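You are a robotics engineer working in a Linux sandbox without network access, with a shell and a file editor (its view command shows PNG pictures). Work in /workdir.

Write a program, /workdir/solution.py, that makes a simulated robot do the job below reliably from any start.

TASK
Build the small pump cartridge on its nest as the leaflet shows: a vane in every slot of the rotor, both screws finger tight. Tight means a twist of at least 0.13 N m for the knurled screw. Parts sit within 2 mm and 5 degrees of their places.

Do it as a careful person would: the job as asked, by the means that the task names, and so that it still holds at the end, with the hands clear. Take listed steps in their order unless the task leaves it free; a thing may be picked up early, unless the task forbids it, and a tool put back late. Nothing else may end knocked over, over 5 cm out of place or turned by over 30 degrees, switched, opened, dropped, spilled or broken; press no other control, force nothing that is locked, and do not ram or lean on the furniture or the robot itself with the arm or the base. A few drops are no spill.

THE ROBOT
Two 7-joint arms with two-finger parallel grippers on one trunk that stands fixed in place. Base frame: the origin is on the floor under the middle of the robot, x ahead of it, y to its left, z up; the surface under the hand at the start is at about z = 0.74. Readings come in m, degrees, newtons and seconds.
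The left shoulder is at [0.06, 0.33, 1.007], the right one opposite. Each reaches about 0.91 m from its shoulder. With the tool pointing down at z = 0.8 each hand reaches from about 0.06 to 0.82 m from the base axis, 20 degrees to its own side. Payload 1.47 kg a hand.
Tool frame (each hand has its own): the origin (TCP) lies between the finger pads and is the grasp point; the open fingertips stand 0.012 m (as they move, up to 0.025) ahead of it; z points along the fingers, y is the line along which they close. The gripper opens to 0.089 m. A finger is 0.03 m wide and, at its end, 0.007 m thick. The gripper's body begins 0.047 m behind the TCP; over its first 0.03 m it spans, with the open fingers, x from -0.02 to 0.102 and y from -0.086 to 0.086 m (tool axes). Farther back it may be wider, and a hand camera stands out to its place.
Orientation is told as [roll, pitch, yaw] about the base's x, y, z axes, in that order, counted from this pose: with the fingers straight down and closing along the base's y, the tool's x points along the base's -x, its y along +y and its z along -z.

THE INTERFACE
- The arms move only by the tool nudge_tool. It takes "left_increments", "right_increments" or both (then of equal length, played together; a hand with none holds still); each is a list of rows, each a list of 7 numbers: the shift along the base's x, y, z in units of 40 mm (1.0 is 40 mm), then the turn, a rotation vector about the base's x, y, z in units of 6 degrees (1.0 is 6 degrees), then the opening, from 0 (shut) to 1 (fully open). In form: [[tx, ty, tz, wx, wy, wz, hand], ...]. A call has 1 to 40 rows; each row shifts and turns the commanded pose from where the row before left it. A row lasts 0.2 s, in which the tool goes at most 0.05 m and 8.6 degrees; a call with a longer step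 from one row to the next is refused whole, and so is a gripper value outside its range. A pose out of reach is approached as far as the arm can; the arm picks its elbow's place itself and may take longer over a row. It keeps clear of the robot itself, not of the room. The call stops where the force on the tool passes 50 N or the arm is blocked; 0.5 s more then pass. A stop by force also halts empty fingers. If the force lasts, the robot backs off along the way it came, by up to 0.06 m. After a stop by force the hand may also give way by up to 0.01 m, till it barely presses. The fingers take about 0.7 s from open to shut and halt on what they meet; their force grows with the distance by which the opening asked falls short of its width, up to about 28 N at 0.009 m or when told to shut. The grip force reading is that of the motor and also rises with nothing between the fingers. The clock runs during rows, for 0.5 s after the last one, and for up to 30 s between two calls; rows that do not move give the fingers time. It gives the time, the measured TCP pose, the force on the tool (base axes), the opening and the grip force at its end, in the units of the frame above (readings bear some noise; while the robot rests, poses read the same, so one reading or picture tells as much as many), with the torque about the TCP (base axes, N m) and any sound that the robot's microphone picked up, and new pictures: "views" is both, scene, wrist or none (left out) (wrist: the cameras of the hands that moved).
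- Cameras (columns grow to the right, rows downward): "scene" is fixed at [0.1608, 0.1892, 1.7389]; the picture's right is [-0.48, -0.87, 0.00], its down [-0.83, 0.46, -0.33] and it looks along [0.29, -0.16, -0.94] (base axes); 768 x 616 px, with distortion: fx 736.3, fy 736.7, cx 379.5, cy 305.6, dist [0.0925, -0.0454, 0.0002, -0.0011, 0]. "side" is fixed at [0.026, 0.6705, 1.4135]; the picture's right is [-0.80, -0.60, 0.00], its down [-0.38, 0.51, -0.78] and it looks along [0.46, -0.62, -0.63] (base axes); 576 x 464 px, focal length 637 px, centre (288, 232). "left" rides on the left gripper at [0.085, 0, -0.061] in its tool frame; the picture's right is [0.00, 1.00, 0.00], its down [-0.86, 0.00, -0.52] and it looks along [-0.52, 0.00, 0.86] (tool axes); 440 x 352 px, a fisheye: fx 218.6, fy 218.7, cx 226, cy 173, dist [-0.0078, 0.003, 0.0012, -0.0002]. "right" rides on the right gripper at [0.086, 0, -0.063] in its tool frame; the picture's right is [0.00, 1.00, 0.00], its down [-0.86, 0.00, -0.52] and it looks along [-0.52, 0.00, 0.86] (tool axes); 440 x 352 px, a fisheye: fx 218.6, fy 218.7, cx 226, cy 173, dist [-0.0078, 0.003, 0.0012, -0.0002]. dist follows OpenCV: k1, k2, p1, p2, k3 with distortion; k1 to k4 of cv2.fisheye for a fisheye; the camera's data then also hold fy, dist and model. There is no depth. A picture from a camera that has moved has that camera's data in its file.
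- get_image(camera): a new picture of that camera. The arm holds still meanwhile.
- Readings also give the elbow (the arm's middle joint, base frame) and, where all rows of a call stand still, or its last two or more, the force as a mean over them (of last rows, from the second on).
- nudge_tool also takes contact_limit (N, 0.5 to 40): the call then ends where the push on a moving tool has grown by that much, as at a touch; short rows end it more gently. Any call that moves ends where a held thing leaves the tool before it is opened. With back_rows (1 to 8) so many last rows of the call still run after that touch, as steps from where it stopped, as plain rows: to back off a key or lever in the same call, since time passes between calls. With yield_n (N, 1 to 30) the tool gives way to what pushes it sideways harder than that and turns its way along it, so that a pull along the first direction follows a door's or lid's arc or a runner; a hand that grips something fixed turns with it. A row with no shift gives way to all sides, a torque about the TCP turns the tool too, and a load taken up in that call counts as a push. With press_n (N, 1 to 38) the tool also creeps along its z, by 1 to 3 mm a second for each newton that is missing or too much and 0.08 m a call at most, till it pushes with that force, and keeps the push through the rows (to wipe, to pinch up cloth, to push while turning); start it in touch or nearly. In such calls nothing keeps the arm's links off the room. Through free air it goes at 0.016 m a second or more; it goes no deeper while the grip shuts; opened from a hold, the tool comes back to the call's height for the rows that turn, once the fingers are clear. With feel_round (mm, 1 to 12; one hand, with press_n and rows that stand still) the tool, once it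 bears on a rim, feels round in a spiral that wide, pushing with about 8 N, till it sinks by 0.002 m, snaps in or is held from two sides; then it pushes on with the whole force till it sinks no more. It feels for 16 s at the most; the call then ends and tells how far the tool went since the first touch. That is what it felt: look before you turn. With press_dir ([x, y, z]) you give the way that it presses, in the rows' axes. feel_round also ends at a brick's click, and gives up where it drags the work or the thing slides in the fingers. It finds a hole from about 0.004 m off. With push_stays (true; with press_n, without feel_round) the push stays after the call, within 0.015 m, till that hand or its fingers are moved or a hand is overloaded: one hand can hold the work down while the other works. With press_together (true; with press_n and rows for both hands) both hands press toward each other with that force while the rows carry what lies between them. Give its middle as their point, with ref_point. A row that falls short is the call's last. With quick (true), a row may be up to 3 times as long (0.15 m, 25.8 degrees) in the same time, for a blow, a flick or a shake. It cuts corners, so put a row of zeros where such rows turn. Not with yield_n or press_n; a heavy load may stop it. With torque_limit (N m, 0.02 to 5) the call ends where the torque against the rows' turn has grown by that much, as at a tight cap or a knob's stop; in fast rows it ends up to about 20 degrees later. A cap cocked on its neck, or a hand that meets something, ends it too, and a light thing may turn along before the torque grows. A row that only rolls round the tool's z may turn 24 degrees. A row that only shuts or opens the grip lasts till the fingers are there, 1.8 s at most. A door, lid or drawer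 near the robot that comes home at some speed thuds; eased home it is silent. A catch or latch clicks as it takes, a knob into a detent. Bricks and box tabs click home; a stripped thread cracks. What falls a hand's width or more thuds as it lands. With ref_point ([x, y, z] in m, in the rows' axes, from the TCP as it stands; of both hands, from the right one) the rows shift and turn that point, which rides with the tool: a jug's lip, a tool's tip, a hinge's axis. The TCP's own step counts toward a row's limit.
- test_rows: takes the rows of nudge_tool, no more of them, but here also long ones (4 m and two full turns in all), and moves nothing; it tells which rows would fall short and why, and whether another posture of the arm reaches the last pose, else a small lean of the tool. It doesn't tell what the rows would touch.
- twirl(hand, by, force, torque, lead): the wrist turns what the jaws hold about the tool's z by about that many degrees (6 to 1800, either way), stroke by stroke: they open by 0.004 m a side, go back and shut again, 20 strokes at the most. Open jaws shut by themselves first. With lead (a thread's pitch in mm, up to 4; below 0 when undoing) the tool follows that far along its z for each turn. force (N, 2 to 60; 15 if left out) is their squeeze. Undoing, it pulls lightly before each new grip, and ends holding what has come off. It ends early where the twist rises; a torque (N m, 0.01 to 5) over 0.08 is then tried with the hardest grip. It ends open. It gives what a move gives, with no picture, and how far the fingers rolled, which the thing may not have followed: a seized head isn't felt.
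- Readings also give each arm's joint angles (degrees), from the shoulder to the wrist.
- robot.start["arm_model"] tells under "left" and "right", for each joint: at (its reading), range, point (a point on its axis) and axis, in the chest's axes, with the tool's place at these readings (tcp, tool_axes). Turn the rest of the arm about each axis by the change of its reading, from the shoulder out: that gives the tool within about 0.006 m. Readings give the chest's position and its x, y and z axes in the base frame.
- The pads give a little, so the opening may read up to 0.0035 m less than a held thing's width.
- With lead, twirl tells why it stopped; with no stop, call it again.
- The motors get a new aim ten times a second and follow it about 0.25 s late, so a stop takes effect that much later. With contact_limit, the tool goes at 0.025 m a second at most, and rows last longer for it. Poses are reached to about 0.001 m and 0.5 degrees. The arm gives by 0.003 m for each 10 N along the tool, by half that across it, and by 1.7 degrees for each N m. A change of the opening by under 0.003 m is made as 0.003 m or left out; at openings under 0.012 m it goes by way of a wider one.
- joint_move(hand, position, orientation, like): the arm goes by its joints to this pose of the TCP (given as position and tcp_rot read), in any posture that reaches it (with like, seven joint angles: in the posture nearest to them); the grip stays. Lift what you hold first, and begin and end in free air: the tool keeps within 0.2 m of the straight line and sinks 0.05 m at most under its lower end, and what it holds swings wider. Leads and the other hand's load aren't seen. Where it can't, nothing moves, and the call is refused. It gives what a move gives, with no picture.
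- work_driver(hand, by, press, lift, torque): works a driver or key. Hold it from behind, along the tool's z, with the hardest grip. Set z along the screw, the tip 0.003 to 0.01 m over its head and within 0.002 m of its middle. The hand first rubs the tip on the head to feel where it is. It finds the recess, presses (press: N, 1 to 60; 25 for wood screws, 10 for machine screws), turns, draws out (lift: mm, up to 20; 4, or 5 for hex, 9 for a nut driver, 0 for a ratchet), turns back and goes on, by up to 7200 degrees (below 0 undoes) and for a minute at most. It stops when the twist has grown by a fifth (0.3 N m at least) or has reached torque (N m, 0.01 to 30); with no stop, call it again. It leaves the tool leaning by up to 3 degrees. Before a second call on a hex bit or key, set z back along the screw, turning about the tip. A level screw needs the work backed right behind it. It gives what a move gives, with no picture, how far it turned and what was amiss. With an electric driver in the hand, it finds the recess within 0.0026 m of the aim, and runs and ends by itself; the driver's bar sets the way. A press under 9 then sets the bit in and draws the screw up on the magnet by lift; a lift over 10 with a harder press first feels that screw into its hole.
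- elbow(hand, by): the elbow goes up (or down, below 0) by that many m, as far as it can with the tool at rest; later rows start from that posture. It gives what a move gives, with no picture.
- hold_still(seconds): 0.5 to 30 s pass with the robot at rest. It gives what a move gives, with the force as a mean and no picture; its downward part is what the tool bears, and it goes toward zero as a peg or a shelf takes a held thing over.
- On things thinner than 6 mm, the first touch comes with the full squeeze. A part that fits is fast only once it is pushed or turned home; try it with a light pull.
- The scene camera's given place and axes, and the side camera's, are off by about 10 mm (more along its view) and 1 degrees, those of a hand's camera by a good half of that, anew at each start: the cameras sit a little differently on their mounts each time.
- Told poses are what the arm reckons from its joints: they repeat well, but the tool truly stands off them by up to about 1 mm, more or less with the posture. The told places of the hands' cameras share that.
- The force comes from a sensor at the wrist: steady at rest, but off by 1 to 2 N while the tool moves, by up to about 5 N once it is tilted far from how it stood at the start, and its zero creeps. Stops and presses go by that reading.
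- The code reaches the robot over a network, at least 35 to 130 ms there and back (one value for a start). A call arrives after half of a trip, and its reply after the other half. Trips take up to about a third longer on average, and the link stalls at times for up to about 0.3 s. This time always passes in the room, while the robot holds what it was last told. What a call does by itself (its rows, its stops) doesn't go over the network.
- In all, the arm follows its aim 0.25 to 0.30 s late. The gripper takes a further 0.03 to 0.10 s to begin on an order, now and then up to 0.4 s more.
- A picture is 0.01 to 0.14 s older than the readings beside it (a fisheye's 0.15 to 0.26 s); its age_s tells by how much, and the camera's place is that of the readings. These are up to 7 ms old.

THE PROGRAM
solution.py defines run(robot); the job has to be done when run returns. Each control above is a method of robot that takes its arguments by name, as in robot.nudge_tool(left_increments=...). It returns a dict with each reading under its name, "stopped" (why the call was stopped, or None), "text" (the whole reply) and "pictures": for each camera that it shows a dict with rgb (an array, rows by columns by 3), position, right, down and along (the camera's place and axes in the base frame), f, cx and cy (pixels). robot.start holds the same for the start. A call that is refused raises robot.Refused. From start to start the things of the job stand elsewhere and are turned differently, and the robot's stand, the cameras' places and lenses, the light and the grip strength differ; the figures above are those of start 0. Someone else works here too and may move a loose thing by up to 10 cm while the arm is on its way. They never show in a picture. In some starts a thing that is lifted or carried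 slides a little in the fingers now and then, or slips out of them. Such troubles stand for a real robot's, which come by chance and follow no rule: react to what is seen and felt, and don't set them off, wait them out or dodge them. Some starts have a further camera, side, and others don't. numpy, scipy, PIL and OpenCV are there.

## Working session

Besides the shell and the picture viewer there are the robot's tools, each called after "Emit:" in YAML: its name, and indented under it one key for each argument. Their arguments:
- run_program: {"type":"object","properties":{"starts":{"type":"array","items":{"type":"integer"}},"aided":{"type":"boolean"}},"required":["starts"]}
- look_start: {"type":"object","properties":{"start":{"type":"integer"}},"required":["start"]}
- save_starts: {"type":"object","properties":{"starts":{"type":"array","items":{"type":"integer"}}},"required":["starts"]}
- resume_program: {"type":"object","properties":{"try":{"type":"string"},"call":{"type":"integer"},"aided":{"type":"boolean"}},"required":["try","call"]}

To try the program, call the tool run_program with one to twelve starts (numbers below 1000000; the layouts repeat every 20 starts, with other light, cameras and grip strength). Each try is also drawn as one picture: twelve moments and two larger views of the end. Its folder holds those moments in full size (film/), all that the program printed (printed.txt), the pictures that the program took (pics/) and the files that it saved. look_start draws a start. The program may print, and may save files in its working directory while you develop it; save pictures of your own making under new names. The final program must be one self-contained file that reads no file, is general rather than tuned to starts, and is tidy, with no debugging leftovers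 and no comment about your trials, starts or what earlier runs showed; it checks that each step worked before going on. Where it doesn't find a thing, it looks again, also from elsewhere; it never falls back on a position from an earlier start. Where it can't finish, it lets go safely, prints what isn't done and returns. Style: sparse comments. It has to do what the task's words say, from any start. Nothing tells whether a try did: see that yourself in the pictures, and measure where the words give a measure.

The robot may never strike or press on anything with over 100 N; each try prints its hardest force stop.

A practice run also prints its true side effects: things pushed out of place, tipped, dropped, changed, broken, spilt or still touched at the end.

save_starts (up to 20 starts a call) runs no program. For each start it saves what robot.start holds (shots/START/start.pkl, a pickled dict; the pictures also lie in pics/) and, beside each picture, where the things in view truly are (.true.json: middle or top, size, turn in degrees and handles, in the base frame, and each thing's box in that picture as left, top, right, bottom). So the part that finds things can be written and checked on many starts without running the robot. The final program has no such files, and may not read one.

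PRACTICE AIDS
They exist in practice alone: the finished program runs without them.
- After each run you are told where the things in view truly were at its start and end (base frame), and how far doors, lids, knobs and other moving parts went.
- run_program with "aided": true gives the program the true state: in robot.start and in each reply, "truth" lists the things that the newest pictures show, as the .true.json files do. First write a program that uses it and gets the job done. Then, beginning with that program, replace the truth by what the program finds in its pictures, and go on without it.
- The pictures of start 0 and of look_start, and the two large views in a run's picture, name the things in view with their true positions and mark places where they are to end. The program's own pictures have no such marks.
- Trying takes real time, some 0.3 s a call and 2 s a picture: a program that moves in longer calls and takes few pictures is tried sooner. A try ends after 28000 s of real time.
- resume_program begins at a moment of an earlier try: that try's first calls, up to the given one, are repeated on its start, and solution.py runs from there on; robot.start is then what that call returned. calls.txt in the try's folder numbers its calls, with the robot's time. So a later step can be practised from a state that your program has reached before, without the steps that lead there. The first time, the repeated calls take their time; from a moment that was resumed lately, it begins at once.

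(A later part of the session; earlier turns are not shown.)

```bash
cd /workdir; ls; wc -l src/*.py dev/*.py dev/*.sh; cat dev/build.sh; cat dev/x7.py
```

```text
dev
pics
runs
shots
solution.py
src
src_009
src_014
start0
v
   192 src/a_shapes.py
   268 src/b_vision.py
   215 src/c_arm.py
   189 src/d_things.py
   657 src/e_cell.py
    14 dev/a1.py
    12 dev/a2.py
    11 dev/a3.py
     5 dev/a4.py
    27 dev/a5.py
    45 dev/base.py
     7 dev/bench.py
    43 dev/cam.py
    23 dev/cases.py
    27 dev/det.py
    14 dev/drops.py
    18 dev/drops2.py
    17 dev/e1.py
    66 dev/harness.py
     6 dev/joints.py
    11 dev/lib.py
    37 dev/logs.py
    18 dev/m1.py
    28 dev/m2.py
    27 dev/m3.py
    28 dev/m3b.py
    15 dev/m4.py
    20 dev/m5.py
    85 dev/meas.py
    17 dev/mont.py
    14 dev/n1.py
    16 dev/sheet.py
    17 dev/slides.py
    25 dev/slots.py
    11 dev/t1.py
    13 dev/t2.py
     7 dev/t3.py
    35 dev/t4.py
    15 dev/t5.py
    15 dev/tab.py
    13 dev/tri.py
    16 dev/x1.py
    23 dev/x2.py
    31 dev/x3.py
    15 dev/x4.py
    20 dev/x5.py
    47 dev/x6.py
    15 dev/x7.py
    13 dev/build.sh
     1 dev/ev.sh
  2504 total
#!/bin/bash
# usage: build.sh testfile [run call]   (dev build with logging; with run and call, embeds that state for resume_program)
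cd /workdir; cat src/[a-y]_*.py $1 dev/harness.py > solution.py
if [ -n "$2" ]; then python3 - "$2" "$3" >> solution.py <<'P'
import sys,pickle,zlib,base64
s=pickle.load(open(f'/workdir/runs/{sys.argv[1]}/states.pkl','rb')); c=int(sys.argv[2])
import re,numpy as np
l=next(l for l in open(f'/workdir/runs/{sys.argv[1]}/log.txt') if "('nest'," in l or '# AREA' in l)
a=np.sort(np.array([[float(u),float(v)] for u,v in re.findall(r'\[(-?[\d.]+), (-?[\d.]+)\]',l)]),0)[[0,-1]]; print('AREA = np.array(',a.tolist(),'); log("# AREA", AREA.tolist())')
print('CALL0 =',c); print('STATE =',base64.b64encode(zlib.compress(s[c])))
P
fi
python3 -c "import ast;ast.parse(open('/workdir/solution.py').read())"

def run(robot):
    c = Cell(robot)
    for a in c.arms: c.park(a)
    c.survey()
    for a in c.arms[::-1]: c.calibrate(a)
    for p in [c.plate, *c.dowels, c.ring, c.rotor, *c.vanes, c.cover, *c.screws]:
        try: c.build(p)
        except Trouble as e:
            log('TROUBLE gave up', e)
            if 'fell' not in str(e): raise
    if len(c.fitted) == 18:
        for p in c.screws + c.screws[:1]: c.tighten(p)
    c.park(c.active)
    _robot.states[len(_robot.log) - 1] = snapshot(c); log('# end')
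```

```bash
cd /workdir; cat src/a_shapes.py
```

```text
"""Builds the small pump cartridge on its nest. Lengths are in mm, angles in degrees."""
import collections
import functools
import itertools
import math

import cv2
import numpy as np
from scipy.optimize import least_squares
from scipy.spatial.transform import Rotation

TABLE = 740.0
UP = np.array([0.0, 0.0, 1.0])


# ---------------------------------------------------------------- frames

def turn(vector):
    return Rotation.from_rotvec(np.asarray(vector, float), degrees=True).as_matrix()


def frame(position=(0, 0, 0), rotation=np.eye(3)):
    pose = np.eye(4)
    pose[:3, :3], pose[:3, 3] = rotation, position
    return pose


def flat(x=0.0, y=0.0, z=0.0, yaw=0.0):
    return frame((x, y, z), turn((0, 0, yaw)))


def twist(six):
    return frame(six[:3], turn(six[3:6]))


def untwist(pose):
    return np.r_[pose[:3, 3], Rotation.from_matrix(pose[:3, :3]).as_rotvec(degrees=True)]


def inverse(pose):
    return frame(-pose[:3, :3].T @ pose[:3, 3], pose[:3, :3].T)


def apply(pose, points):
    return np.asarray(points, float) @ pose[:3, :3].T + pose[:3, 3]


def shifted(pose, by):
    return frame(pose[:3, 3] + by, pose[:3, :3])


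def bearing(vector):
    return math.degrees(math.atan2(vector[1], vector[0]))


def yaw_of(pose):
    return bearing(pose[:3, 0])


def lean_of(pose):
    return math.degrees(math.acos(np.clip(pose[2, 2], -1, 1)))


def polar(radius, angle):
    return np.array([radius * math.cos(math.radians(angle)), radius * math.sin(math.radians(angle)), 0.0])


def wrap(angle, period=360.0):
    return (angle + period / 2) % period - period / 2


def apart(a, b):
    return float(np.hypot(*(a[:2, 3] - b[:2, 3])))


# ---------------------------------------------------------------- the parts, as edges (point, tangent)

def arc(radius, z, count, centre=(0, 0), span=(0, 360), minor=None):
    a = np.radians(span[0] + (span[1] - span[0]) * (np.arange(count) + 0.5) / count)
    minor = minor or radius
    along = np.stack([-radius * np.sin(a), minor * np.cos(a), 0 * a], 1)
    points = np.stack([centre[0] + radius * np.cos(a), centre[1] + minor * np.sin(a), z + 0 * a], 1)
    return np.hstack([points, along / np.linalg.norm(along, axis=1, keepdims=True)])


def line(a, b, count):
    a, b = np.array(a, float), np.array(b, float)
    steps = (np.arange(count)[:, None] + 0.5) / count
    return np.hstack([a + steps * (b - a), np.tile((b - a) / np.linalg.norm(b - a), (count, 1))])


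def moved(pose, edges):
    return np.hstack([apply(pose, edges[:, :3]), edges[:, 3:] @ pose[:3, :3].T])


def around(count, *edges):
    return np.vstack([moved(flat(yaw=360 * k / count), np.vstack(edges)) for k in range(count)])


def rectangle(a, b, z, counts, corner):
    return around(2, line((a - corner, b, z), (corner - a, b, z), counts[0]),
                  line((a, corner - b, z), (a, b - corner, z), counts[1]))


def brim(edges, cap):
    """Edges between a wall, which faces to their right, and a top (cap 1) or a bottom (cap -1)."""
    return np.hstack([edges, np.cross(edges[:, 3:], UP), np.tile(cap * UP, (len(edges), 1))])


def brims(edges, foot, top):
    return [brim(moved(flat(z=z), edges), cap) for z, cap in ((foot, -1), (top, 1))]


def corner_post(x, y, foot, top, count):
    return np.hstack([line((x, y, foot), (x, y, top), count), np.tile([np.sign(x), 0, 0, 0, np.sign(y), 0], (count, 1))])


class Shape:
    """Edges on top; creases (edges with the normals of both faces), which count where they are outline; upright
    cylinders (x, y, radius, foot, top) whose flanks show; and such cylinders that hide what is behind them."""

    def __init__(self, edges, period, creases=(), flanks=(), solids=()):
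        self.edges, self.creases = np.vstack([np.zeros((0, 6)), *edges]), np.vstack([np.zeros((0, 12)), *creases])
        self.period, self.flanks, self.solids = period, list(flanks), list(solids)
        self.points = np.vstack([self.edges[:, :3], self.creases[:, :3]])
        self.radius, self.middle = np.hypot(*self.points[:, :2].T).max(), UP * self.points[:, 2].max() / 2

    def seen_from(self, eye):
        facing = np.einsum("nij,nj->ni", self.creases[:, 6:].reshape(-1, 2, 3), eye - self.creases[:, :3]) > 0
        edges = [self.edges[self.edges[:, 2] < eye[2]], self.creases[facing[:, 0] != facing[:, 1], :6]]
        for x, y, radius, foot, top in self.flanks:
            distance = max(np.hypot(eye[0] - x, eye[1] - y), radius + 1e-3)
            for sign in (-1, 1):
                at = polar(radius, bearing(eye - (x, y, 0)) + sign * math.degrees(math.acos(radius / distance)))
                edges.append(line(at + (x, y, foot), at + (x, y, top), max(2, int((top - foot) / 2))))
        edges = np.vstack(edges)
        return edges[~hidden(edges[:, :3], eye, self.solids)]


def hidden(points, eye, solids):
    result = np.zeros(len(points), bool)
    ray = eye - points
    rise = np.where(np.abs(ray[:, 2]) < 1e-6, 1e-6, ray[:, 2])
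    for x, y, radius, foot, top in solids:
        ends = np.sort([(foot - points[:, 2]) / rise, (top - 0.3 - points[:, 2]) / rise], axis=0)
        offset = points[:, :2] - (x, y)
        nearest = -(offset * ray[:, :2]).sum(1) / np.maximum((ray[:, :2] ** 2).sum(1), 1e-9)
        at = np.clip(nearest, np.maximum(ends[0], 0), ends[1])
        result |= (ends[1] > 0) & (np.hypot(*(offset + at[:, None] * ray[:, :2]).T) < radius - 0.2)
    return result


RIM, HOLE_CIRCLE = 41.5, 35.3
DOWEL_ANGLES, SCREW_ANGLES = (90, 270), (45, 225)


def holes(z, radius):
    return around(2, *[arc(radius, z, 12, polar(HOLE_CIRCLE, a)) for a in (45, 90)])


def notched_rim(z):
    return around(2, arc(RIM, z, 36, span=(21, 159)), line((29.5, 13.4, z), (38, 13.4, z), 4),
                  line((28.1, -11, z), (28.1, 11, z), 8), line((38, -13.4, z), (29.5, -13.4, z), 4))


NEST = Shape([rectangle(69.7, 49.8, 8.1, (28, 20), 7), arc(43.7, 27.5, 70), arc(5.2, 63.4, 12),
              around(2, arc(23.2, 27.5, 10, span=(-42, 42)), line((11, 18.3, 27.5), (-11, 18.3, 27.5), 8))],
             180, flanks=[(0, 0, 43.7, 10, 26)], solids=[(0, 0, 43.7, 8, 27.5), (0, 0, 7.5, 27.5, 61)])
PLATE = Shape([notched_rim(21.1), holes(21.1, 3.4), arc(8.6, 21.1, 20)], 180)
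RING = Shape([arc(RIM, 24, 80), moved(flat(yaw=135), arc(30.8, 24, 56, minor=27.7)), holes(24, 3.3)],
             180, [brim(arc(RIM, 0.3, 70), -1)], flanks=[(0, 0, RIM, 2, 22)])
ROTOR = Shape([arc(8.05, 24, 20),
               around(10, arc(26.4, 24, 4, span=(8, 28)), line((17, 2.35, 24), (25.5, 2.35, 24), 4),
                      line((25.5, -2.35, 24), (17, -2.35, 24), 4), line((15.25, -1, 24), (15.25, 1, 24), 2))], 36)
COVER = Shape([notched_rim(12.1), holes(12.1, 3.4), arc(8.07, 26.1, 20), arc(18.9, 26.1, 32)],
              180, solids=[(0, 0, 19.0, 12, 26.1)])

VANE = Shape([rectangle(5.2, 1.7, 23.8, (8, 3), 0.5)], 180)
DOWEL = Shape([arc(2.4, 53, 12)], 1, flanks=[(0, 0, 3, 20, 52)])
SCREW = Shape([arc(9.0, 70.7, 24)], 1, flanks=[(0, 0, 9.2, 54, 69), (0, 0, 5.75, 39, 52), (0, 0, 2.9, 19, 37)],
              solids=[(0, 0, 9.0, 53, 70), (0, 0, 5.6, 38, 53)])
LOOSE_VANE = Shape([], 180, brims(rectangle(5.35, 1.85, 0, (6, 2), 0.5), 0.15, 23.85)
                   + [corner_post(x, y, 1, 23, 11) for x in (-5.35, 5.35) for y in (-1.85, 1.85)])
LOOSE_DOWEL = Shape([], 1, brims(arc(2.7, 0, 10), 0.2, 52.8), [(0, 0, 3, 1, 52)])
LOOSE_SCREW = Shape([], 1, brims(arc(9.1, 0, 24), 52.9, 70.5) + [brim(arc(2.7, 0, 10), -1), brim(arc(5.7, 38, 16), -1)],
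                    SCREW.flanks[:2] + [(0, 0, 2.9, 1, 37)], SCREW.solids + [(0, 0, 2.9, 0, 38)])

VANE_POCKETS = [flat(x, y, 5) for x in (-20, 20) for y in (-68, -34, 0, 34, 68)]
DOWEL_POCKETS = [flat(x, 0, 5) for x in (-60, -20)]
SCREW_POCKETS = [flat(x, 0, 5) for x in (20, 60)]
VANE_TRAY = Shape([], 180, brims(rectangle(37.85, 87.8, 0, (20, 34), 4), 1, 12.8))
PIN_TRAY = Shape([], 180, brims(rectangle(77.85, 24.9, 0, (32, 16), 4), 1, 22.4))
```

```bash
cd /workdir; cat src/b_vision.py
```

```text
# ---------------------------------------------------------------- pictures

class View:
    def __init__(self, picture, pose=None):
        u, _, vt = np.linalg.svd(np.column_stack([picture[k] for k in ("right", "down", "along")]))
        self.told = frame(1000 * np.asarray(picture["position"], float), u @ vt)
        self.pose = self.told if pose is None else pose
        self.focal = np.array([picture["f"], picture.get("fy", picture["f"])], float)
        self.centre = np.array([picture["cx"], picture["cy"]], float)
        self.lens = np.r_[np.asarray(picture.get("dist", []), float), np.zeros(5)]
        self.fisheye = picture.get("model") == "fisheye"
        rgb = np.asarray(picture["rgb"], np.float32)
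        self.rgb = rgb * (160 / max(np.percentile(rgb, 70), 20)).astype(np.float32)
        self.usable = np.zeros(rgb.shape[:2], np.uint8)
        self.usable[4:-4, 4:-4] = 1
        self.posts = None
        if self.fisheye:
            rows, columns = np.indices(rgb.shape[:2])
            self.usable[np.hypot(columns - self.centre[0], rows - self.centre[1]) > self.focal[0]] = 0

    def pixels(self, local):
        k = self.lens
        if self.fisheye:
            r = np.hypot(local[..., 0], local[..., 1]) + 1e-9
            t = np.arctan2(r, local[..., 2])
            t2 = t * t
            scale = t * (1 + t2 * (k[0] + t2 * (k[1] + t2 * (k[2] + t2 * k[3])))) / r
            return local[..., :2] * scale[..., None] * self.focal + self.centre
        x, y = (np.clip(local[..., i] / np.maximum(local[..., 2], 1), -1, 1) for i in (0, 1))
        r2 = x * x + y * y
        scale = 1 + r2 * (k[0] + r2 * (k[1] + r2 * k[4]))
        return self.centre + self.focal * np.stack([x * scale + 2 * k[2] * x * y + k[3] * (r2 + 2 * x * x),
                                                    y * scale + k[2] * (r2 + 2 * y * y) + 2 * k[3] * x * y], -1)

    def project(self, points):
        return self.pixels(apply(inverse(self.pose), points))

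    def shows(self, pixels):
        limit = np.array(self.usable.shape[::-1]) - 1
        index = np.clip(np.round(pixels), 0, limit).astype(int)
        return self.usable[index[..., 1], index[..., 0]] > 0

    def edges(self, shape, pose):
        """The edges of a shape that show, for its pose in the camera's frame; posts hide what is behind them."""
        edges = shape.seen_from(inverse(pose)[:3, 3])
        edges = edges[self.shows(self.pixels(apply(pose, edges[:, :3])))]
        if self.posts is None or not len(edges):
            return edges
        points = apply(self.pose @ pose, edges[:, :3])
        ray = (self.pose[:3, 3] - points) / (self.pose[2, 3] - points[:, 2:])
        beside, above = gaps((points + np.arange(2.5, 90, 4)[:, None, None] * ray).reshape(-1, 3), self.posts)
        return edges[~((beside < 0) & (above < 0)).any(1).reshape(-1, len(edges)).any(0)]

    def strokes(self, edges):
        """For edges in the camera's frame: their pixels and directions."""
        at = self.pixels(edges[:, :3])
        along = self.pixels(edges[:, :3] + 0.05 * edges[:, 3:]) - at
        return at, along / (np.linalg.norm(along, axis=1, keepdims=True) + 1e-12)

    def field(self):
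        return edge_field(self.rgb, self.usable)

    def sample(self, pixels, method=cv2.INTER_LINEAR):
        pixels = pixels.astype(np.float32)
        return cv2.remap(self.rgb, pixels[..., 0], pixels[..., 1], method, borderMode=cv2.BORDER_REPLICATE)

    def mask(self, points, margin=2):
        hull = cv2.convexHull(np.round(self.project(points)).astype(np.int32))
        cv2.fillConvexPoly(self.usable, hull, 0)
        cv2.polylines(self.usable, [hull], True, 0, 2 * margin + 1)

    def plan(self, centre, z, half, step):
        """The picture laid on a level plane: columns run along x, rows along y."""
        x, y = np.meshgrid(*[centre[i] + step * np.arange(-half[i], half[i] + 1) for i in (0, 1)])
        pixels = self.project(np.stack([x, y, z + 0 * x], -1))
        return self.sample(pixels), self.shows(pixels)


def edge_field(picture, valid, soft=4.0):
    """Edge directions as doubled angles, so that it does not matter which side is the brighter."""
    picture = cv2.GaussianBlur(picture, (0, 0), 0.8)
    gx, gy = (cv2.Sobel(picture, cv2.CV_32F, *order) / 8 for order in ((1, 0), (0, 1)))
    field = np.dstack([(gx * gx - gy * gy).mean(2), 2 * (gx * gy).mean(2)])
    return field * (valid / (np.linalg.norm(field, axis=2) + soft * soft))[..., None].astype(np.float32)


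def stamp(edges, half, step):
    kernel = np.zeros((2 * half + 1, 2 * half + 1, 2), np.float32)
    angle = 2 * np.arctan2(edges[:, 4], edges[:, 3])
    value = -np.stack([np.cos(angle), np.sin(angle)], 1)
    at = edges[:, :2] / step + half
    low = np.floor(at).astype(int)
    for corner in itertools.product((0, 1), repeat=2):
        share = np.abs(1 - np.array(corner) - (at - low)).prod(1, keepdims=True)
        np.add.at(kernel, (low[:, 1] + corner[1], low[:, 0] + corner[0]), value * share)
    return kernel


def peaks(best, best_yaw, centre, step, z, gap, count):
    found = []
    for _ in range(count):
        row, column = np.unravel_index(best.argmax(), best.shape)
        x, y = np.array(centre[:2]) + step * (np.array([column, row]) - np.array(best.shape[::-1]) // 2)
        found.append((float(best[row, column]), flat(x, y, z, best_yaw[row, column])))
        cv2.circle(best, (int(column), int(row)), int(gap / step), -1.0, -1)
    return found


def search(view, shape, centre, reach, step, z=TABLE, yaws=None, count=1):
    """The best level poses of a shape within reach of a centre, each with its score."""
    half = int(shape.radius / step) + 2
    window = np.ceil(np.broadcast_to(reach, 2) / step).astype(int)
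    if yaws is None:
        yaws = np.linspace(0, shape.period, int(math.radians(shape.period) * shape.radius / step / 2) + 1, False)
    layers = [(edge_field(*view.plan(centre, z + height, window + half, step)),
               shape.edges[np.abs(shape.edges[:, 2] - height) < 1e-6])
              for height in np.unique(shape.edges[:, 2].round(6))]
    scores = np.array([sum(cv2.matchTemplate(field, stamp(moved(flat(yaw=yaw), edges), half, step), cv2.TM_CCORR)
                           for field, edges in layers) for yaw in yaws]) / len(shape.edges)
    return peaks(scores.max(0), np.asarray(yaws)[scores.argmax(0)], centre, step, z, 0.6 * shape.radius, count)


def search_blue(view, sides, height, centre, reach, step=2.5, count=2):
    """The best poses of a blue block that stands free on the bench."""
    margin = 10.0
    half = int((np.hypot(*sides) + 1.5 * margin) / step) + 1
    window = np.ceil(np.broadcast_to(reach, 2) / step).astype(int)
    picture, valid = view.plan(centre, TABLE + 0.7 * height, window + half, step)
    blueness = (picture[..., 2] - picture[..., 0]) / (picture[..., 2] + picture[..., 0] + 20)
    blue = (np.clip((blueness - np.median(blueness[valid]) - 0.08) / 0.1, 0, 1) * valid).astype(np.float32)
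    x, y = step * (np.indices((2 * half + 1,) * 2)[::-1] - half)
    yaws, scores = np.arange(0, 180, 3.0), []
    for yaw in yaws:
        c, s = polar(1, yaw)[:2]
        outside = np.maximum(np.abs(c * x + s * y) - sides[0], np.abs(c * y - s * x) - sides[1])
        inner, border = outside < 0, (outside > 2) & (outside < margin)
        kernel = inner / inner.sum() - border / border.sum()
        scores.append(cv2.matchTemplate(blue, kernel.astype(np.float32), cv2.TM_CCORR))
    scores = np.array(scores)
    return peaks(scores.max(0), yaws[scores.argmax(0)], centre, step, TABLE, 60, count)


def trace(view, edges, radius):
    """For edges in the camera's frame: the nearest edge in the picture, its normal and a weight."""
    at, along = view.strokes(edges)
    normal = np.stack([along[:, 1], -along[:, 0]], 1)
    steps = np.arange(-radius - 1, radius + 1.01, 0.25)
    across = at[:, None] + steps[None, :, None] * normal[:, None]
    profile = sum(view.sample(across + k * along[:, None], cv2.INTER_CUBIC) for k in (-0.8, 0, 0.8)) / 3
    slope = np.sqrt(((profile[:, 4:] - profile[:, :-4]) ** 2).mean(2))
    steps = steps[2:-2]
    crest = np.zeros(slope.shape, bool)
    crest[:, 1:-1] = (slope[:, 1:-1] >= slope[:, 2:]) & (slope[:, 1:-1] >= slope[:, :-2])
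    merit = crest * np.sqrt(slope) * np.exp(-0.5 * (steps / (0.9 * radius)) ** 2)
    rows, best = np.arange(len(at)), np.clip(merit.argmax(1), 1, len(steps) - 2)
    before, peak, after = (slope[rows, best + k] for k in (-1, 0, 1))
    offset = steps[best] + 0.25 * np.clip(0.5 * (before - after) / (before - 2 * peak + after - 1e-9), -1, 1)
    weight = crest[rows, best] * np.clip((peak - 3) / 12, 0, 1)
    return at + offset[:, None] * normal, normal, weight


def refine(sights, spread, radii, start=None):
    """Fits parameters (zero expected, within spread) so that shapes meet the edges in pictures.

    A sight is (view, shape, function from the parameters to the shape's pose in the camera's frame).
    Returns the parameters and the share of the visible edges that were met."""
    spread = np.asarray(spread, float)
    x = np.zeros(len(spread)) if start is None else np.array(start, float)
    share = 0.0
    for radius in radii:
        jacobians, misses, weights = [], [], []
        for view, shape, locate in sights:
            pose = locate(x)
            edges = view.edges(shape, pose)
            if len(edges) < 3:
                continue
            target, normal, weight = trace(view, moved(pose, edges), radius)
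            miss = [((view.pixels(apply(p, edges[:, :3])) - target) * normal).sum(1)
                    for p in [pose] + [locate(x + 1e-3 * unit) for unit in np.eye(len(x))]]
            jacobians.append((np.array(miss[1:]) - miss[0]).T / 1e-3)
            misses.append(miss[0])
            weights.append(weight)
        if not misses:
            return x, 0.0
        jacobian, miss, weight = np.vstack(jacobians), np.concatenate(misses), np.concatenate(weights)
        change = np.zeros(len(x))
        for _ in range(6):
            trust = weight / (1 + ((miss + jacobian @ change) / (0.3 * radius)) ** 2)
            change = -np.linalg.solve(jacobian.T @ (jacobian * trust[:, None]) + np.diag(spread ** -2.0),
                                      jacobian.T @ (trust * miss) + x / spread ** 2)
        x = x + change
        share = float(np.mean((np.abs(miss + jacobian @ change) < 0.7) & (weight > 0.15)))
    return x, share


def fit(view, shape, guess, spread, radii=(4, 3, 2, 1.5, 1.5)):
    """The pose of one shape near a guess; spread is (x, y, z, roll, pitch, yaw) in the shape's frame."""
    local = inverse(view.pose) @ guess
    x, share = refine([(view, shape, lambda x: local @ twist(x))], spread, radii)
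    return guess @ twist(x), share


def fit_loose(views, shape, guess, spread, radii=(3, 2, 1.5, 1.5)):
    """The pose of a shape in any attitude, and how well it is borne out; spread is in the base's axes."""
    middle = frame(apply(guess, shape.middle))

    def pose(x):
        return middle @ twist(x) @ inverse(middle) @ guess

    x, share = refine([(view, shape, lambda x, eye=inverse(view.pose): eye @ pose(x)) for view in views], spread, radii)
    return pose(x), math.sqrt(share * max(evidence(views, shape, pose(x)), 0))


def evidence(views, shape, pose):
    """How well the pictures' edges run along those of a shape, on all its sides: 1 at best, about 0 by chance."""
    total, count = np.zeros(4), np.zeros(4)
    for view in views:
        local = inverse(view.pose) @ pose
        edges = view.edges(shape, local)
        at, along = view.strokes(moved(local, edges))
        field = view.field[tuple(np.round(at).astype(int).T[::-1])]
        agreement = field[:, 0] * (along[:, 1] ** 2 - along[:, 0] ** 2) - 2 * field[:, 1] * along.prod(1)
        left = np.cross(edges[:, :3], inverse(local)[:3, 3])[:, 2] > 0
        side = np.where(np.abs(edges[:, 5]) > 0.5, 2 + left, edges[:, 2] > shape.middle[2])
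        total += np.bincount(side, agreement, 4)
        count += np.bincount(side, minlength=4)
    mean = total.sum() / (count.sum() + 0.4 * len(shape.points))
    return mean if len(shape.edges) else (mean + (total / (count + 3))[count > 3].min(initial=mean)) / 2


class Stack:
    """The edges that several views show on level planes round a place. Only true edges coincide."""

    def __init__(self, views, centre, reach, step):
        self.views, self.centre, self.step = views, np.asarray(centre[:2], float), step
        self.window, self.margin, self.layers = int(reach / step), int(48 / step), {}
        rows, columns = np.indices((2 * self.window + 1,) * 2) - self.window
        self.grid = np.stack([centre[0] + step * columns, centre[1] + step * rows, 0.0 * rows], -1)

    def layer(self, z):
        if z not in self.layers:
            plans = [view.plan(self.centre, z, [self.window + self.margin] * 2, self.step) for view in self.views]
            seen = np.maximum(sum(valid.astype(np.float32) for _, valid in plans), len(plans) / 2)
            self.layers[z] = cv2.split(sum(edge_field(*plan) for plan in plans) / seen[..., None])
        return self.layers[z]

    def search(self, shape, rest, period, allowed, count):
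        """The best poses that differ from one pose by a shift along the bench and a turn about the vertical."""
        edges = np.vstack([shape.seen_from(apply(inverse(rest), polar(300, a) + UP * (TABLE + 700))) for a in (45, 225)])
        edges = moved(rest, np.unique(edges, axis=0))
        edges = edges[np.abs(edges[:, 5]) < 0.75]
        edges = edges[::len(edges) // 60 + 1]
        rows, columns = (np.flatnonzero(allowed.any(axis)) for axis in (1, 0))
        box = np.s_[rows[0]:rows[-1] + 1, columns[0]:columns[-1] + 1]
        radius = np.hypot(*edges[:, :2].T).max()
        yaws = np.linspace(0, period, int(math.radians(period) * radius / self.step / 2.2) + 1, False)
        scores = np.zeros((len(yaws), *allowed[box].shape), np.float32)
        for score, yaw in zip(scores, yaws):
            for x, y, z, u, v, _ in moved(flat(yaw=yaw), edges):
                row, column = (self.margin + round(value / self.step) for value in (y, x))
                for field, factor in zip(self.layer(2 * round(z / 2)), (v * v - u * u, -2 * u * v)):
                    cv2.scaleAdd(field[row:, column:][box], factor, score, score)
        best, best_yaw = np.full(allowed.shape, -1e3, np.float32), np.zeros(allowed.shape)
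        best[box], best_yaw[box] = np.where(allowed[box], scores.max(0), -1e3), yaws[scores.argmax(0)]
        return [pose @ rest for score, pose in peaks(best, best_yaw, self.centre, self.step, 0, 8, count) if score > 0]
```

```bash
cd /workdir; cat src/c_arm.py
```

```text
# ---------------------------------------------------------------- the arms
# A hand's frame has its origin at the TCP, z up the fingers, y along the closing line, the camera at -x.

OPEN = 88.8
REACH = 648.5
HIGH = TABLE + 190


class Trouble(Exception):
    pass


class Lost(Trouble):
    """The part is not where it was thought to be."""


class Stuck(Trouble):
    """Nothing more can be done with the part for now."""


def fingertip(width):
    """How far the fingertips stand below the TCP."""
    return float(np.interp(width, (0, 9, 22, 44, 66, 78, 89), (24.3, 24.8, 24.8, 23.3, 19.5, 16.2, 12.0)))


def block(x, y, z, counts=(2, 2, 2)):
    return np.array(list(itertools.product(*[np.linspace(*span, n) for span, n in zip((x, y, z), counts)])))


def hand_boxes(width, tip=None):
    tip, half = -(tip or fingertip(width)), width / 2
    return [((-x, x), (s * half, s * (half + y)), z) for s in (-1, 1)
            for x, y, z in ((15, 7, (tip, tip + 20)), (16, 13, (tip + 17, tip + 45)), (18, 43, (tip + 38, 50)))]


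def hand_points(width, opening):
    """The underside and the back of a hand that shuts from an opening to a width."""
    boxes = hand_boxes(width)[::3] + hand_boxes(opening) + [((-106, -60), (-22, 22), (44, 0)), ((-60, 40), (-48, 48), (47, 0))]
    points = [block((15, 18), (y, y), (-20, 40), (2, 1, 9)) for y in (-opening / 2 - 7, opening / 2 + 7)]
    points += [arc(45, z, 7, span=(-90, 90))[:, :3] for z in range(60, 300, 15)]
    for x, y, z in boxes:
        step = 3 if z[0] < 0 else 7
        points.append(block(x, y, z, [int(abs(b - a) / step) + 2 for a, b in (x, y)] + [1]))
    return np.vstack(points)


def split(pose):
    """A rotation as a lean (rotation vector) after a yaw."""
    axis = np.cross(UP, pose[:3, 2])
    lean = axis / (np.linalg.norm(axis) + 1e-12) * lean_of(pose)
    return lean, yaw_of(turn(-lean) @ pose[:3, :3])


class Arm:
    def __init__(self, robot, side):
        self.robot, self.side = robot, side
        self.sign = 1 if side == "left" else -1
        chest = 1000 * np.array(robot.start["chest position"])
        self.shoulder = chest + 1000 * np.array(robot.start["arm_model"][side]["point"][0])
        self.read(robot.start)
        self.mount = inverse(self.pose) @ View(robot.start["pictures"][side]).told
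        self.opening = min(self.width, OPEN)
        self.aim, self.readings = self.pose, 1
        self.load, self.grasped, self.gape, self.nest = None, 0.0, OPEN, None

    def read(self, reply):
        def value(name):
            return np.array(reply[f"{self.side}_{name}"], float)
        self.pose = frame(1000 * value("position"), Rotation.from_euler("xyz", value("tcp_rot"), degrees=True).as_matrix())
        self.force, self.torque = value("wrist_force"), value("wrist_torque")
        self.width, self.joints = 1000 * float(value("gripper_width")), value("joint angles")
        self.reply = reply
        return reply

    def heading(self, pose):
        return bearing(pose[:3, 3] - self.shoulder)

    def winding(self, pose):
        """The turn of the last joint from its stop, 0 to 360."""
        return (self.sign * (split(pose)[1] - self.heading(pose))) % 360

    def slack(self, pose):
        """How much farther the arm could stretch at this pose."""
        offset = apply(pose, (0, 0, 247)) - self.shoulder
        along = offset @ pose[:3, 2]
        return REACH - math.hypot(along, np.linalg.norm(offset - along * pose[:3, 2]) - 76)

    def reaches(self, pose, slack=12):
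        outward = pose[:3, 2] @ polar(1, self.heading(pose))
        return self.slack(pose) > slack and 20 < self.winding(pose) < 335 and abs(outward) < 0.5

    def rows_to(self, goals, speed, spin=8.2):
        rows, pose = [], self.aim
        wound = self.joints[6] + 180 + wrap(self.winding(pose) - self.joints[6] - 180)
        for goal in goals:
            (lean, yaw), (goal_lean, goal_yaw) = split(pose), split(goal)
            swing = self.sign * (self.winding(goal) - wound) + self.heading(goal) - self.heading(pose)
            if abs(wrap(goal_yaw - yaw)) < 10 and abs(swing) > 180 and abs(wrap(wound)) < 15:
                swing = wrap(goal_yaw - yaw)
            wound += self.sign * (swing - self.heading(goal) + self.heading(pose))
            shift = goal[:3, 3] - pose[:3, 3]
            length = max(np.linalg.norm(shift) / speed, math.hypot(swing, np.linalg.norm(goal_lean - lean)) / spin)
            sizes = np.ones(max(1, math.ceil(length)))
            if length > 1:
                sizes = np.r_[0.5, np.ones(math.ceil(length) - 1), 0.5]
            start, previous = pose[:3, 3], pose
            for part in np.cumsum(sizes) / sizes.sum():
                pose = frame(start + part * shift, turn(lean + part * (goal_lean - lean)) @ turn((0, 0, yaw + part * swing)))
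                spun = Rotation.from_matrix(pose[:3, :3] @ previous[:3, :3].T).as_rotvec(degrees=True)
                rows.append([*(pose[:3, 3] - previous[:3, 3]) / 40, *spun / 6, self.opening / OPEN])
                previous = pose
        return rows

    def still(self, count):
        return [[0, 0, 0, 0, 0, 0, self.opening / OPEN]] * count

    def send(self, rows, **options):
        """Plays rows and keeps track of the commanded pose, round which the joints' steps scatter the true one."""
        for first in range(0, len(rows), 40):
            part = np.array(rows[first:first + 40], float)
            self.read(self.robot.nudge_tool(**{f"{self.side}_increments": part.tolist()}, **options))
            stopped, path = self.reply["stopped"], [self.aim]
            for row in np.repeat(part / 10, 10, axis=0):
                path.append(frame(path[-1][:3, 3] + 40 * row[:3], turn(6 * row[3:6]) @ path[-1][:3, :3]))
            self.aim = min(path, key=lambda pose: sum(self.miss(pose))) if stopped else path[-1]
            distance, angle = self.miss(self.aim)
            if distance > 2.5 and "contact_limit" not in options or angle > 1.5 or "press_n" in options \
                    or "measured" in (stopped or ""):
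                self.aim, self.readings = self.pose, 1
            elif np.abs(part[:, :6]).sum() > 0.05 and not options:
                self.readings = min(self.readings + 1, 5)
                self.aim = self.aim @ twist(untwist(inverse(self.aim) @ self.pose) / self.readings)
            if self.load and ("left the tool" in (stopped or "") or self.width < 0.6 * self.grasped):
                raise Lost(f"the {self.load.name} slipped out of the fingers")
            if stopped:
                return stopped

    def go(self, *goals, speed=40, rest=0, **options):
        return self.send(self.rows_to(goals, speed) + self.still(rest), **options)

    def twisted(self):
        return abs(self.joints[0] + self.sign * self.heading(self.pose)) > 50

    def swing(self, goal):
        """Goes high over a goal by the joints, and arrives with the elbow up."""
        if self.aim[2, 3] < HIGH - 5:
            self.rise(HIGH - self.aim[2, 3], 25 if self.load else 40)
        goal = shifted(goal, UP * max(0, HIGH - goal[2, 3]))
        while self.slack(goal) < 10:
            goal = shifted(goal, -polar(5, self.heading(goal)))
        like = [-self.sign * self.heading(goal), 0, 0, 100, 0, 20, self.winding(goal) - 180]
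        try:
            self.read(self.robot.joint_move(hand=self.side, position=(goal[:3, 3] / 1000).tolist(), like=like,
                                            orientation=Rotation.from_matrix(goal[:3, :3]).as_euler("xyz", True).tolist()))
            self.aim, self.readings = self.pose, 1
            log("swing", self.side, self.joints.round(), self.miss(goal)[0].round(1))
        except self.robot.Refused as refusal:
            log("STOP refused", refusal)
            self.go(goal)

    def miss(self, goal):
        error = untwist(inverse(self.pose) @ goal)
        return np.linalg.norm(error[:3]), np.linalg.norm(error[3:])

    def settle(self, goal, tolerance=0.35):
        """Tries aims close to the goal until the hand stands over it."""
        nudge = np.zeros(3)
        for attempt in range(6):
            error = (goal[:3, 3] - self.pose[:3, 3]) * (1, 1, 0)
            if np.linalg.norm(error) < tolerance + 0.04 * attempt:
                break
            nudge = 0.6 * (nudge + error)
            self.go(shifted(goal, nudge + UP * 0.4 * (attempt % 3)), speed=10, rest=1)

    def rise(self, by, speed=8, rest=1):
        self.go(shifted(self.aim, UP * by), speed=speed, rest=rest)

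    def push(self, goal, speed=2, limit=6):
        """Goes down to a goal, giving way sideways, until it is there or gets no farther."""
        rest, stalls = self.force, 0
        while stalls < 2:
            height = self.pose[2, 3]
            if not self.go(goal, speed=speed, contact_limit=limit):
                return True
            log("   push", (self.pose[:3, 3] - goal[:3, 3]), self.force - rest, self.torque)
            goal = shifted(goal, 0.12 * (self.force - rest) * (1, 1, 0))
            stalls = stalls + 1 if height - self.pose[2, 3] < 0.6 else 0
            if self.pose[2, 3] - goal[2, 3] < 2.5:
                break
        return False

    def lower(self, height, speed=2, limit=6):
        return self.push(shifted(self.aim, UP * (height - self.aim[2, 3])), speed, limit)

    def feel(self, width):
        self.send(self.still(3), press_n=8, feel_round=width, press_dir=[0, 0, -1])

    def grip(self, opening, rest=1):
        self.opening = float(np.clip(opening, 0, OPEN))
        self.send(self.still(1 + rest))

    def twirl(self, by, torque):
        self.read(self.robot.twirl(hand=self.side, by=by, force=15, torque=torque, lead=math.copysign(1.0, by)))
        self.aim, self.readings, self.opening = self.pose, 1, self.width
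        return self.reply["stopped"]

    def look(self):
        view = View(self.robot.get_image(camera=self.side)["pictures"][self.side], self.pose @ self.mount)
        view.hand = self.pose
        for box in hand_boxes(self.width):
            view.mask(apply(self.pose, block(*box)), 1)
        view.mask(apply(self.pose, block((-40, 40), (-50, 50), (46, 55), (2, 5, 2))))
        return view
```

```bash
cd /workdir; cat src/d_things.py
```

```text
# ---------------------------------------------------------------- the things on the bench

def disc(radius, top, x=0, y=0):
    return x, y, 0, 0, radius, top


def slab(half_x, half_y, top, radius=0):
    return 0, 0, half_x - radius, half_y - radius, radius, top


class Kind:
    """bodies are upright rounded boxes. A part is gripped across width, at one of the closing directions and
    offsets along the pads, with the fingertips at height tip. When it has fallen, it is known by its outline."""

    def __init__(self, name, shape, bodies, width=0, opening=0, tip=0, closings=(), offsets=(0,), outline=None):
        self.name, self.shape, self.bodies, self.outline = name, shape, bodies, outline or shape
        self.width, self.opening, self.tip, self.closings, self.offsets = width, opening, tip, closings, offsets
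        self.height = max(body[5] for body in bodies)
        self.hull = outline.points if outline else np.vstack([shape.points, shape.points * (1, 1, 0)])


ANY = range(0, 180, 10)
BOLTS = [disc(6, 13, x, y) for x in (-58, 58) for y in (-38, 38)]
KINDS = {kind.name: kind for kind in (
    Kind("nest", NEST, [slab(70, 50, 8, 7), disc(43.7, 27.5), disc(7.5, 63.4), *BOLTS]),
    Kind("vane tray", VANE_TRAY, [slab(38, 88, 12.8)]),
    Kind("pin tray", PIN_TRAY, [slab(78, 25, 22.6)]),
    Kind("plate", PLATE, [disc(RIM, 21.1)], 83, OPEN, 11.5, range(30, 151, 10)),
    Kind("dowel", DOWEL, [disc(3, 53)], 6, 18, 26, ANY, outline=LOOSE_DOWEL),
    Kind("ring", RING, [disc(RIM, 24)], 83, OPEN, 3, ANY),
    Kind("rotor", ROTOR, [disc(26.5, 24)], 53, 65, 11, range(0, 180, 36)),
    Kind("vane", VANE, [slab(5.5, 2, 24)], 4, 14, 10.5, (90,), (-9.5, 0, 9.5), LOOSE_VANE),
    Kind("cover", COVER, [disc(RIM, 12.1), disc(18.9, 26.1)], 37.8, 50, 14.1, ANY),
    Kind("screw", SCREW, [disc(9.3, 70.7)], 18.5, 30, 54, ANY, outline=LOOSE_SCREW))}
PLATE_TOP, RING_TOP, SCREW_TOP = 40.0, 64.0, 106.3
TIGHT = 0.2

# How a fallen part may lie, as turns from upright: level on something, or leaning against it.
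RESTS = {"vane": ([(0, 0, 0), (90, 0, 0), (0, 90, 0)], [(70, 0, 0), (45, 0, 0), (20, 0, 0), (0, 70, 0)]),
         "dowel": ([(0, 0, 0), (90, 0, 0)], [(75, 0, 0), (55, 0, 0)]),
         "screw": ([(83.2, 0, 0)], [(65, 0, 0), (100, 0, 0), (115, 0, 0)])}
DISC_RESTS = ([(0, 0, 0)], [(12, 0, 0), (25, 0, 0), (40, 0, 0), (55, 0, 0)])
HELD, FREE = (3, 3, 0.02, 0.02, 0.02, 8), (4, 4, 4, 12, 12, 12)
VANE_CIRCLE, SLOT_ROOT, RING_BORE = 21.3, 15.25, (30.8, 27.7)


class Thing:
    def __init__(self, name, local=np.eye(4), parent=None):
        self.kind, self.name, self.local, self.parent = KINDS[name], name, local, parent
        self.lost, self.misses = False, []

    @property
    def pose(self):
        return self.local if self.parent is None else self.parent.pose @ self.local

    @property
    def hull(self):
        return apply(self.pose, self.kind.hull)

    def put(self, pose, parent=None):
        self.local, self.parent = pose if parent is None else inverse(parent.pose) @ pose, parent

    def posts(self):
        pose = self.pose
        if lean_of(pose) > 8:
            hull = self.hull
            centre, sides, yaw = cv2.minAreaRect(hull[:, :2].astype(np.float32))
            return [(*centre, math.radians(yaw), sides[0] / 2, sides[1] / 2, 0, hull[:, 2].max())]
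        return [(*apply(pose, (x, y, 0))[:2], math.radians(yaw_of(pose)), *sizes, pose[2, 3] + top)
                for x, y, *sizes, top in self.kind.bodies]


class Seat:
    """A place for a part, in the frame of its host. The part meets the host at entry over that place,
    and the fingertips have to stay above floor."""

    def __init__(self, host, local, entry, floor=TABLE):
        self.host, self.local, self.entry, self.floor = host, local, entry, floor

    @property
    def pose(self):
        return self.local if self.host is None else self.host.pose @ self.local


def gaps(points, posts):
    """For every point and post: how far the point is beside the post, and how far above it."""
    dx, dy = (points[:, None, i] - posts[:, i] for i in (0, 1))
    c, s = np.cos(posts[:, 2]), np.sin(posts[:, 2])
    u, v = np.abs(c * dx + s * dy) - posts[:, 3], np.abs(c * dy - s * dx) - posts[:, 4]
    inside = np.minimum(np.maximum(u, v), 0)
    return np.hypot(np.maximum(u, 0), np.maximum(v, 0)) + inside - posts[:, 5], points[:, None, 2] - posts[:, 6]


def ground(points, posts, margin=0.0):
    """The height of what is under points."""
    return np.where(gaps(points, posts)[0] < margin, posts[:, 6], TABLE).max(1)


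def can_rest(points, posts):
    """Whether a solid with these points lies on the bench or on posts, neither in them nor about to fall."""
    gap = np.minimum(np.maximum(*gaps(points, posts)).min(1), points[:, 2] - TABLE)
    middle, contacts = points.mean(0), points[gap < 2.5, :2].astype(np.float32)
    return (gap.min() > -2.5 and np.maximum(*gaps(middle[None], posts)).min() > 1 and len(contacts) > 2
            and cv2.pointPolygonTest(cv2.convexHull(contacts), tuple(middle[:2]), True) > -1.5)


def clearance(points, posts):
    """The least gap; heights count threefold, since they are better known."""
    low = points[points[:, 2] < posts[:, 6].max() + 7]
    beside, above = gaps(low, posts[posts[:, 6] > points[:, 2].min() - 5])
    return min(np.maximum(beside, 3 * above).min(initial=20), 3 * (points[:, 2].min() - TABLE))


def lowest_finger(hand, width):
    return apply(hand, [(x, 0, -fingertip(width)) for x in (-15, 15)])[:, 2].min()


def resting(kind, rotation, x, y, level):
    hull = kind.hull @ rotation.T
    return frame((*((x, y) - (rotation @ kind.outline.middle)[:2]), level - hull[:, 2].min()), rotation)


def end_for_end(part):
    """The poses that describe a part equally well."""
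    middle = frame(part.kind.outline.middle)
    return [part.pose @ middle @ twist((0, 0, 0, roll, 0, 0)) @ inverse(middle)
            for roll in ((0,) if part.name == "screw" else (0, 180))]


# ---------------------------------------------------------------- grasps

# The part's pose, the hand's pose in that frame, the width held, the opening on the way, and a cost.
Grasp = collections.namedtuple("Grasp", "part hand width opening cost")


def pads(x, y, z, closing, tilt, width):
    """The hand whose fingertips have their middle at a point."""
    return flat(x, y, z, closing - 90) @ frame(rotation=turn((0, tilt, 0))) @ flat(z=fingertip(width))


def upright_grasps(part):
    kind = part.kind
    for tilt, closing, half, offset, lift in itertools.product(
            (0, 6, -6, 12, -12, 18, -18, 25, -25), kind.closings, (0, 180), kind.offsets,
            (0, 3.5) if part.name == "vane" else (0,)):
        height = kind.tip + lift + 8 * math.sin(math.radians(abs(tilt)))
        hand = pads(*polar(offset, closing + half - 90)[:2], height, closing + half, tilt, kind.width)
        yield Grasp(part.pose, hand, kind.width, kind.opening, abs(tilt) + 0.2 * abs(offset) + 5 * lift)


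def low_hand(corner, axis, width):
    """The hand that lies far over towards an axis, camera up, with the low corner of its fingertips at a point."""
    side = polar(1, bearing(axis) + 90)
    return (frame(corner, np.column_stack([axis, side, np.cross(axis, side)]) @ turn((0, 63, 0)))
            @ frame((-15, 0, fingertip(width))))


def upending_grasps(part):
    """For a part that lies down: low and by one end, so that a quarter turn of the hand stands it up."""
    kind = part.kind
    for pose in end_for_end(part):
        if part.name == "vane" and np.abs(pose[2, :2]).max() < 0.99:
            continue
        width = 11 if part.name == "vane" and abs(pose[2, 1]) > 0.5 else kind.width
        corner = apply(pose, UP * (kind.height - (6.5 if part.name == "vane" else 12)))
        corner[2] = max(part.hull[:, 2].min() + 0.6, corner[2] - 5)
        yield Grasp(pose, inverse(pose) @ low_hand(corner, pose[:3, 2], width), width, width + 10, 0)


def lifting_grasps(part):
    """For a small part however it lies: from above, by whatever bit of it the fingers can get at."""
    kind, pose = part.kind, part.pose
    if part.name == "vane":
        core, spans = part.hull, [(bearing(axis), width) for axis, width in zip(pose[:3, :3].T, (11, 4, 24))
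                                  if abs(axis[2]) < 0.45]
    else:
        core = apply(pose, line(UP * (54 if part.name == "screw" else 1), UP * (kind.height - 1), 30)[:, :3])
        spans = [(bearing(pose[:3, 2]) + 90, kind.width)]
    for (closing, width), half, tilt, offset, lift in itertools.product(
            spans, (0, 180), (0, 4, -4, 12, -12, 25, -25), range(-36, 37, 4), (0, 1, 3, 6, 10, 15, 22)):
        hand = pads(*core.mean(0) + polar(offset, closing + 90), closing + half, tilt, width)
        hand = shifted(hand, UP * (part.hull[:, 2].min() + 0.6 + lift - lowest_finger(hand, width)))
        x, _, z = apply(inverse(hand), core).T
        held = (np.abs(x) < 14.5) & (z > -fingertip(width))
        bite = min(np.ptp(x[held]), 12) * min(z[held].max() + fingertip(width), 5) if held.any() else 0
        if bite > 11:
            yield Grasp(pose, inverse(pose) @ hand, width, width + 10, 300 / bite + 0.3 * abs(tilt) + 0.1 * abs(offset))
```

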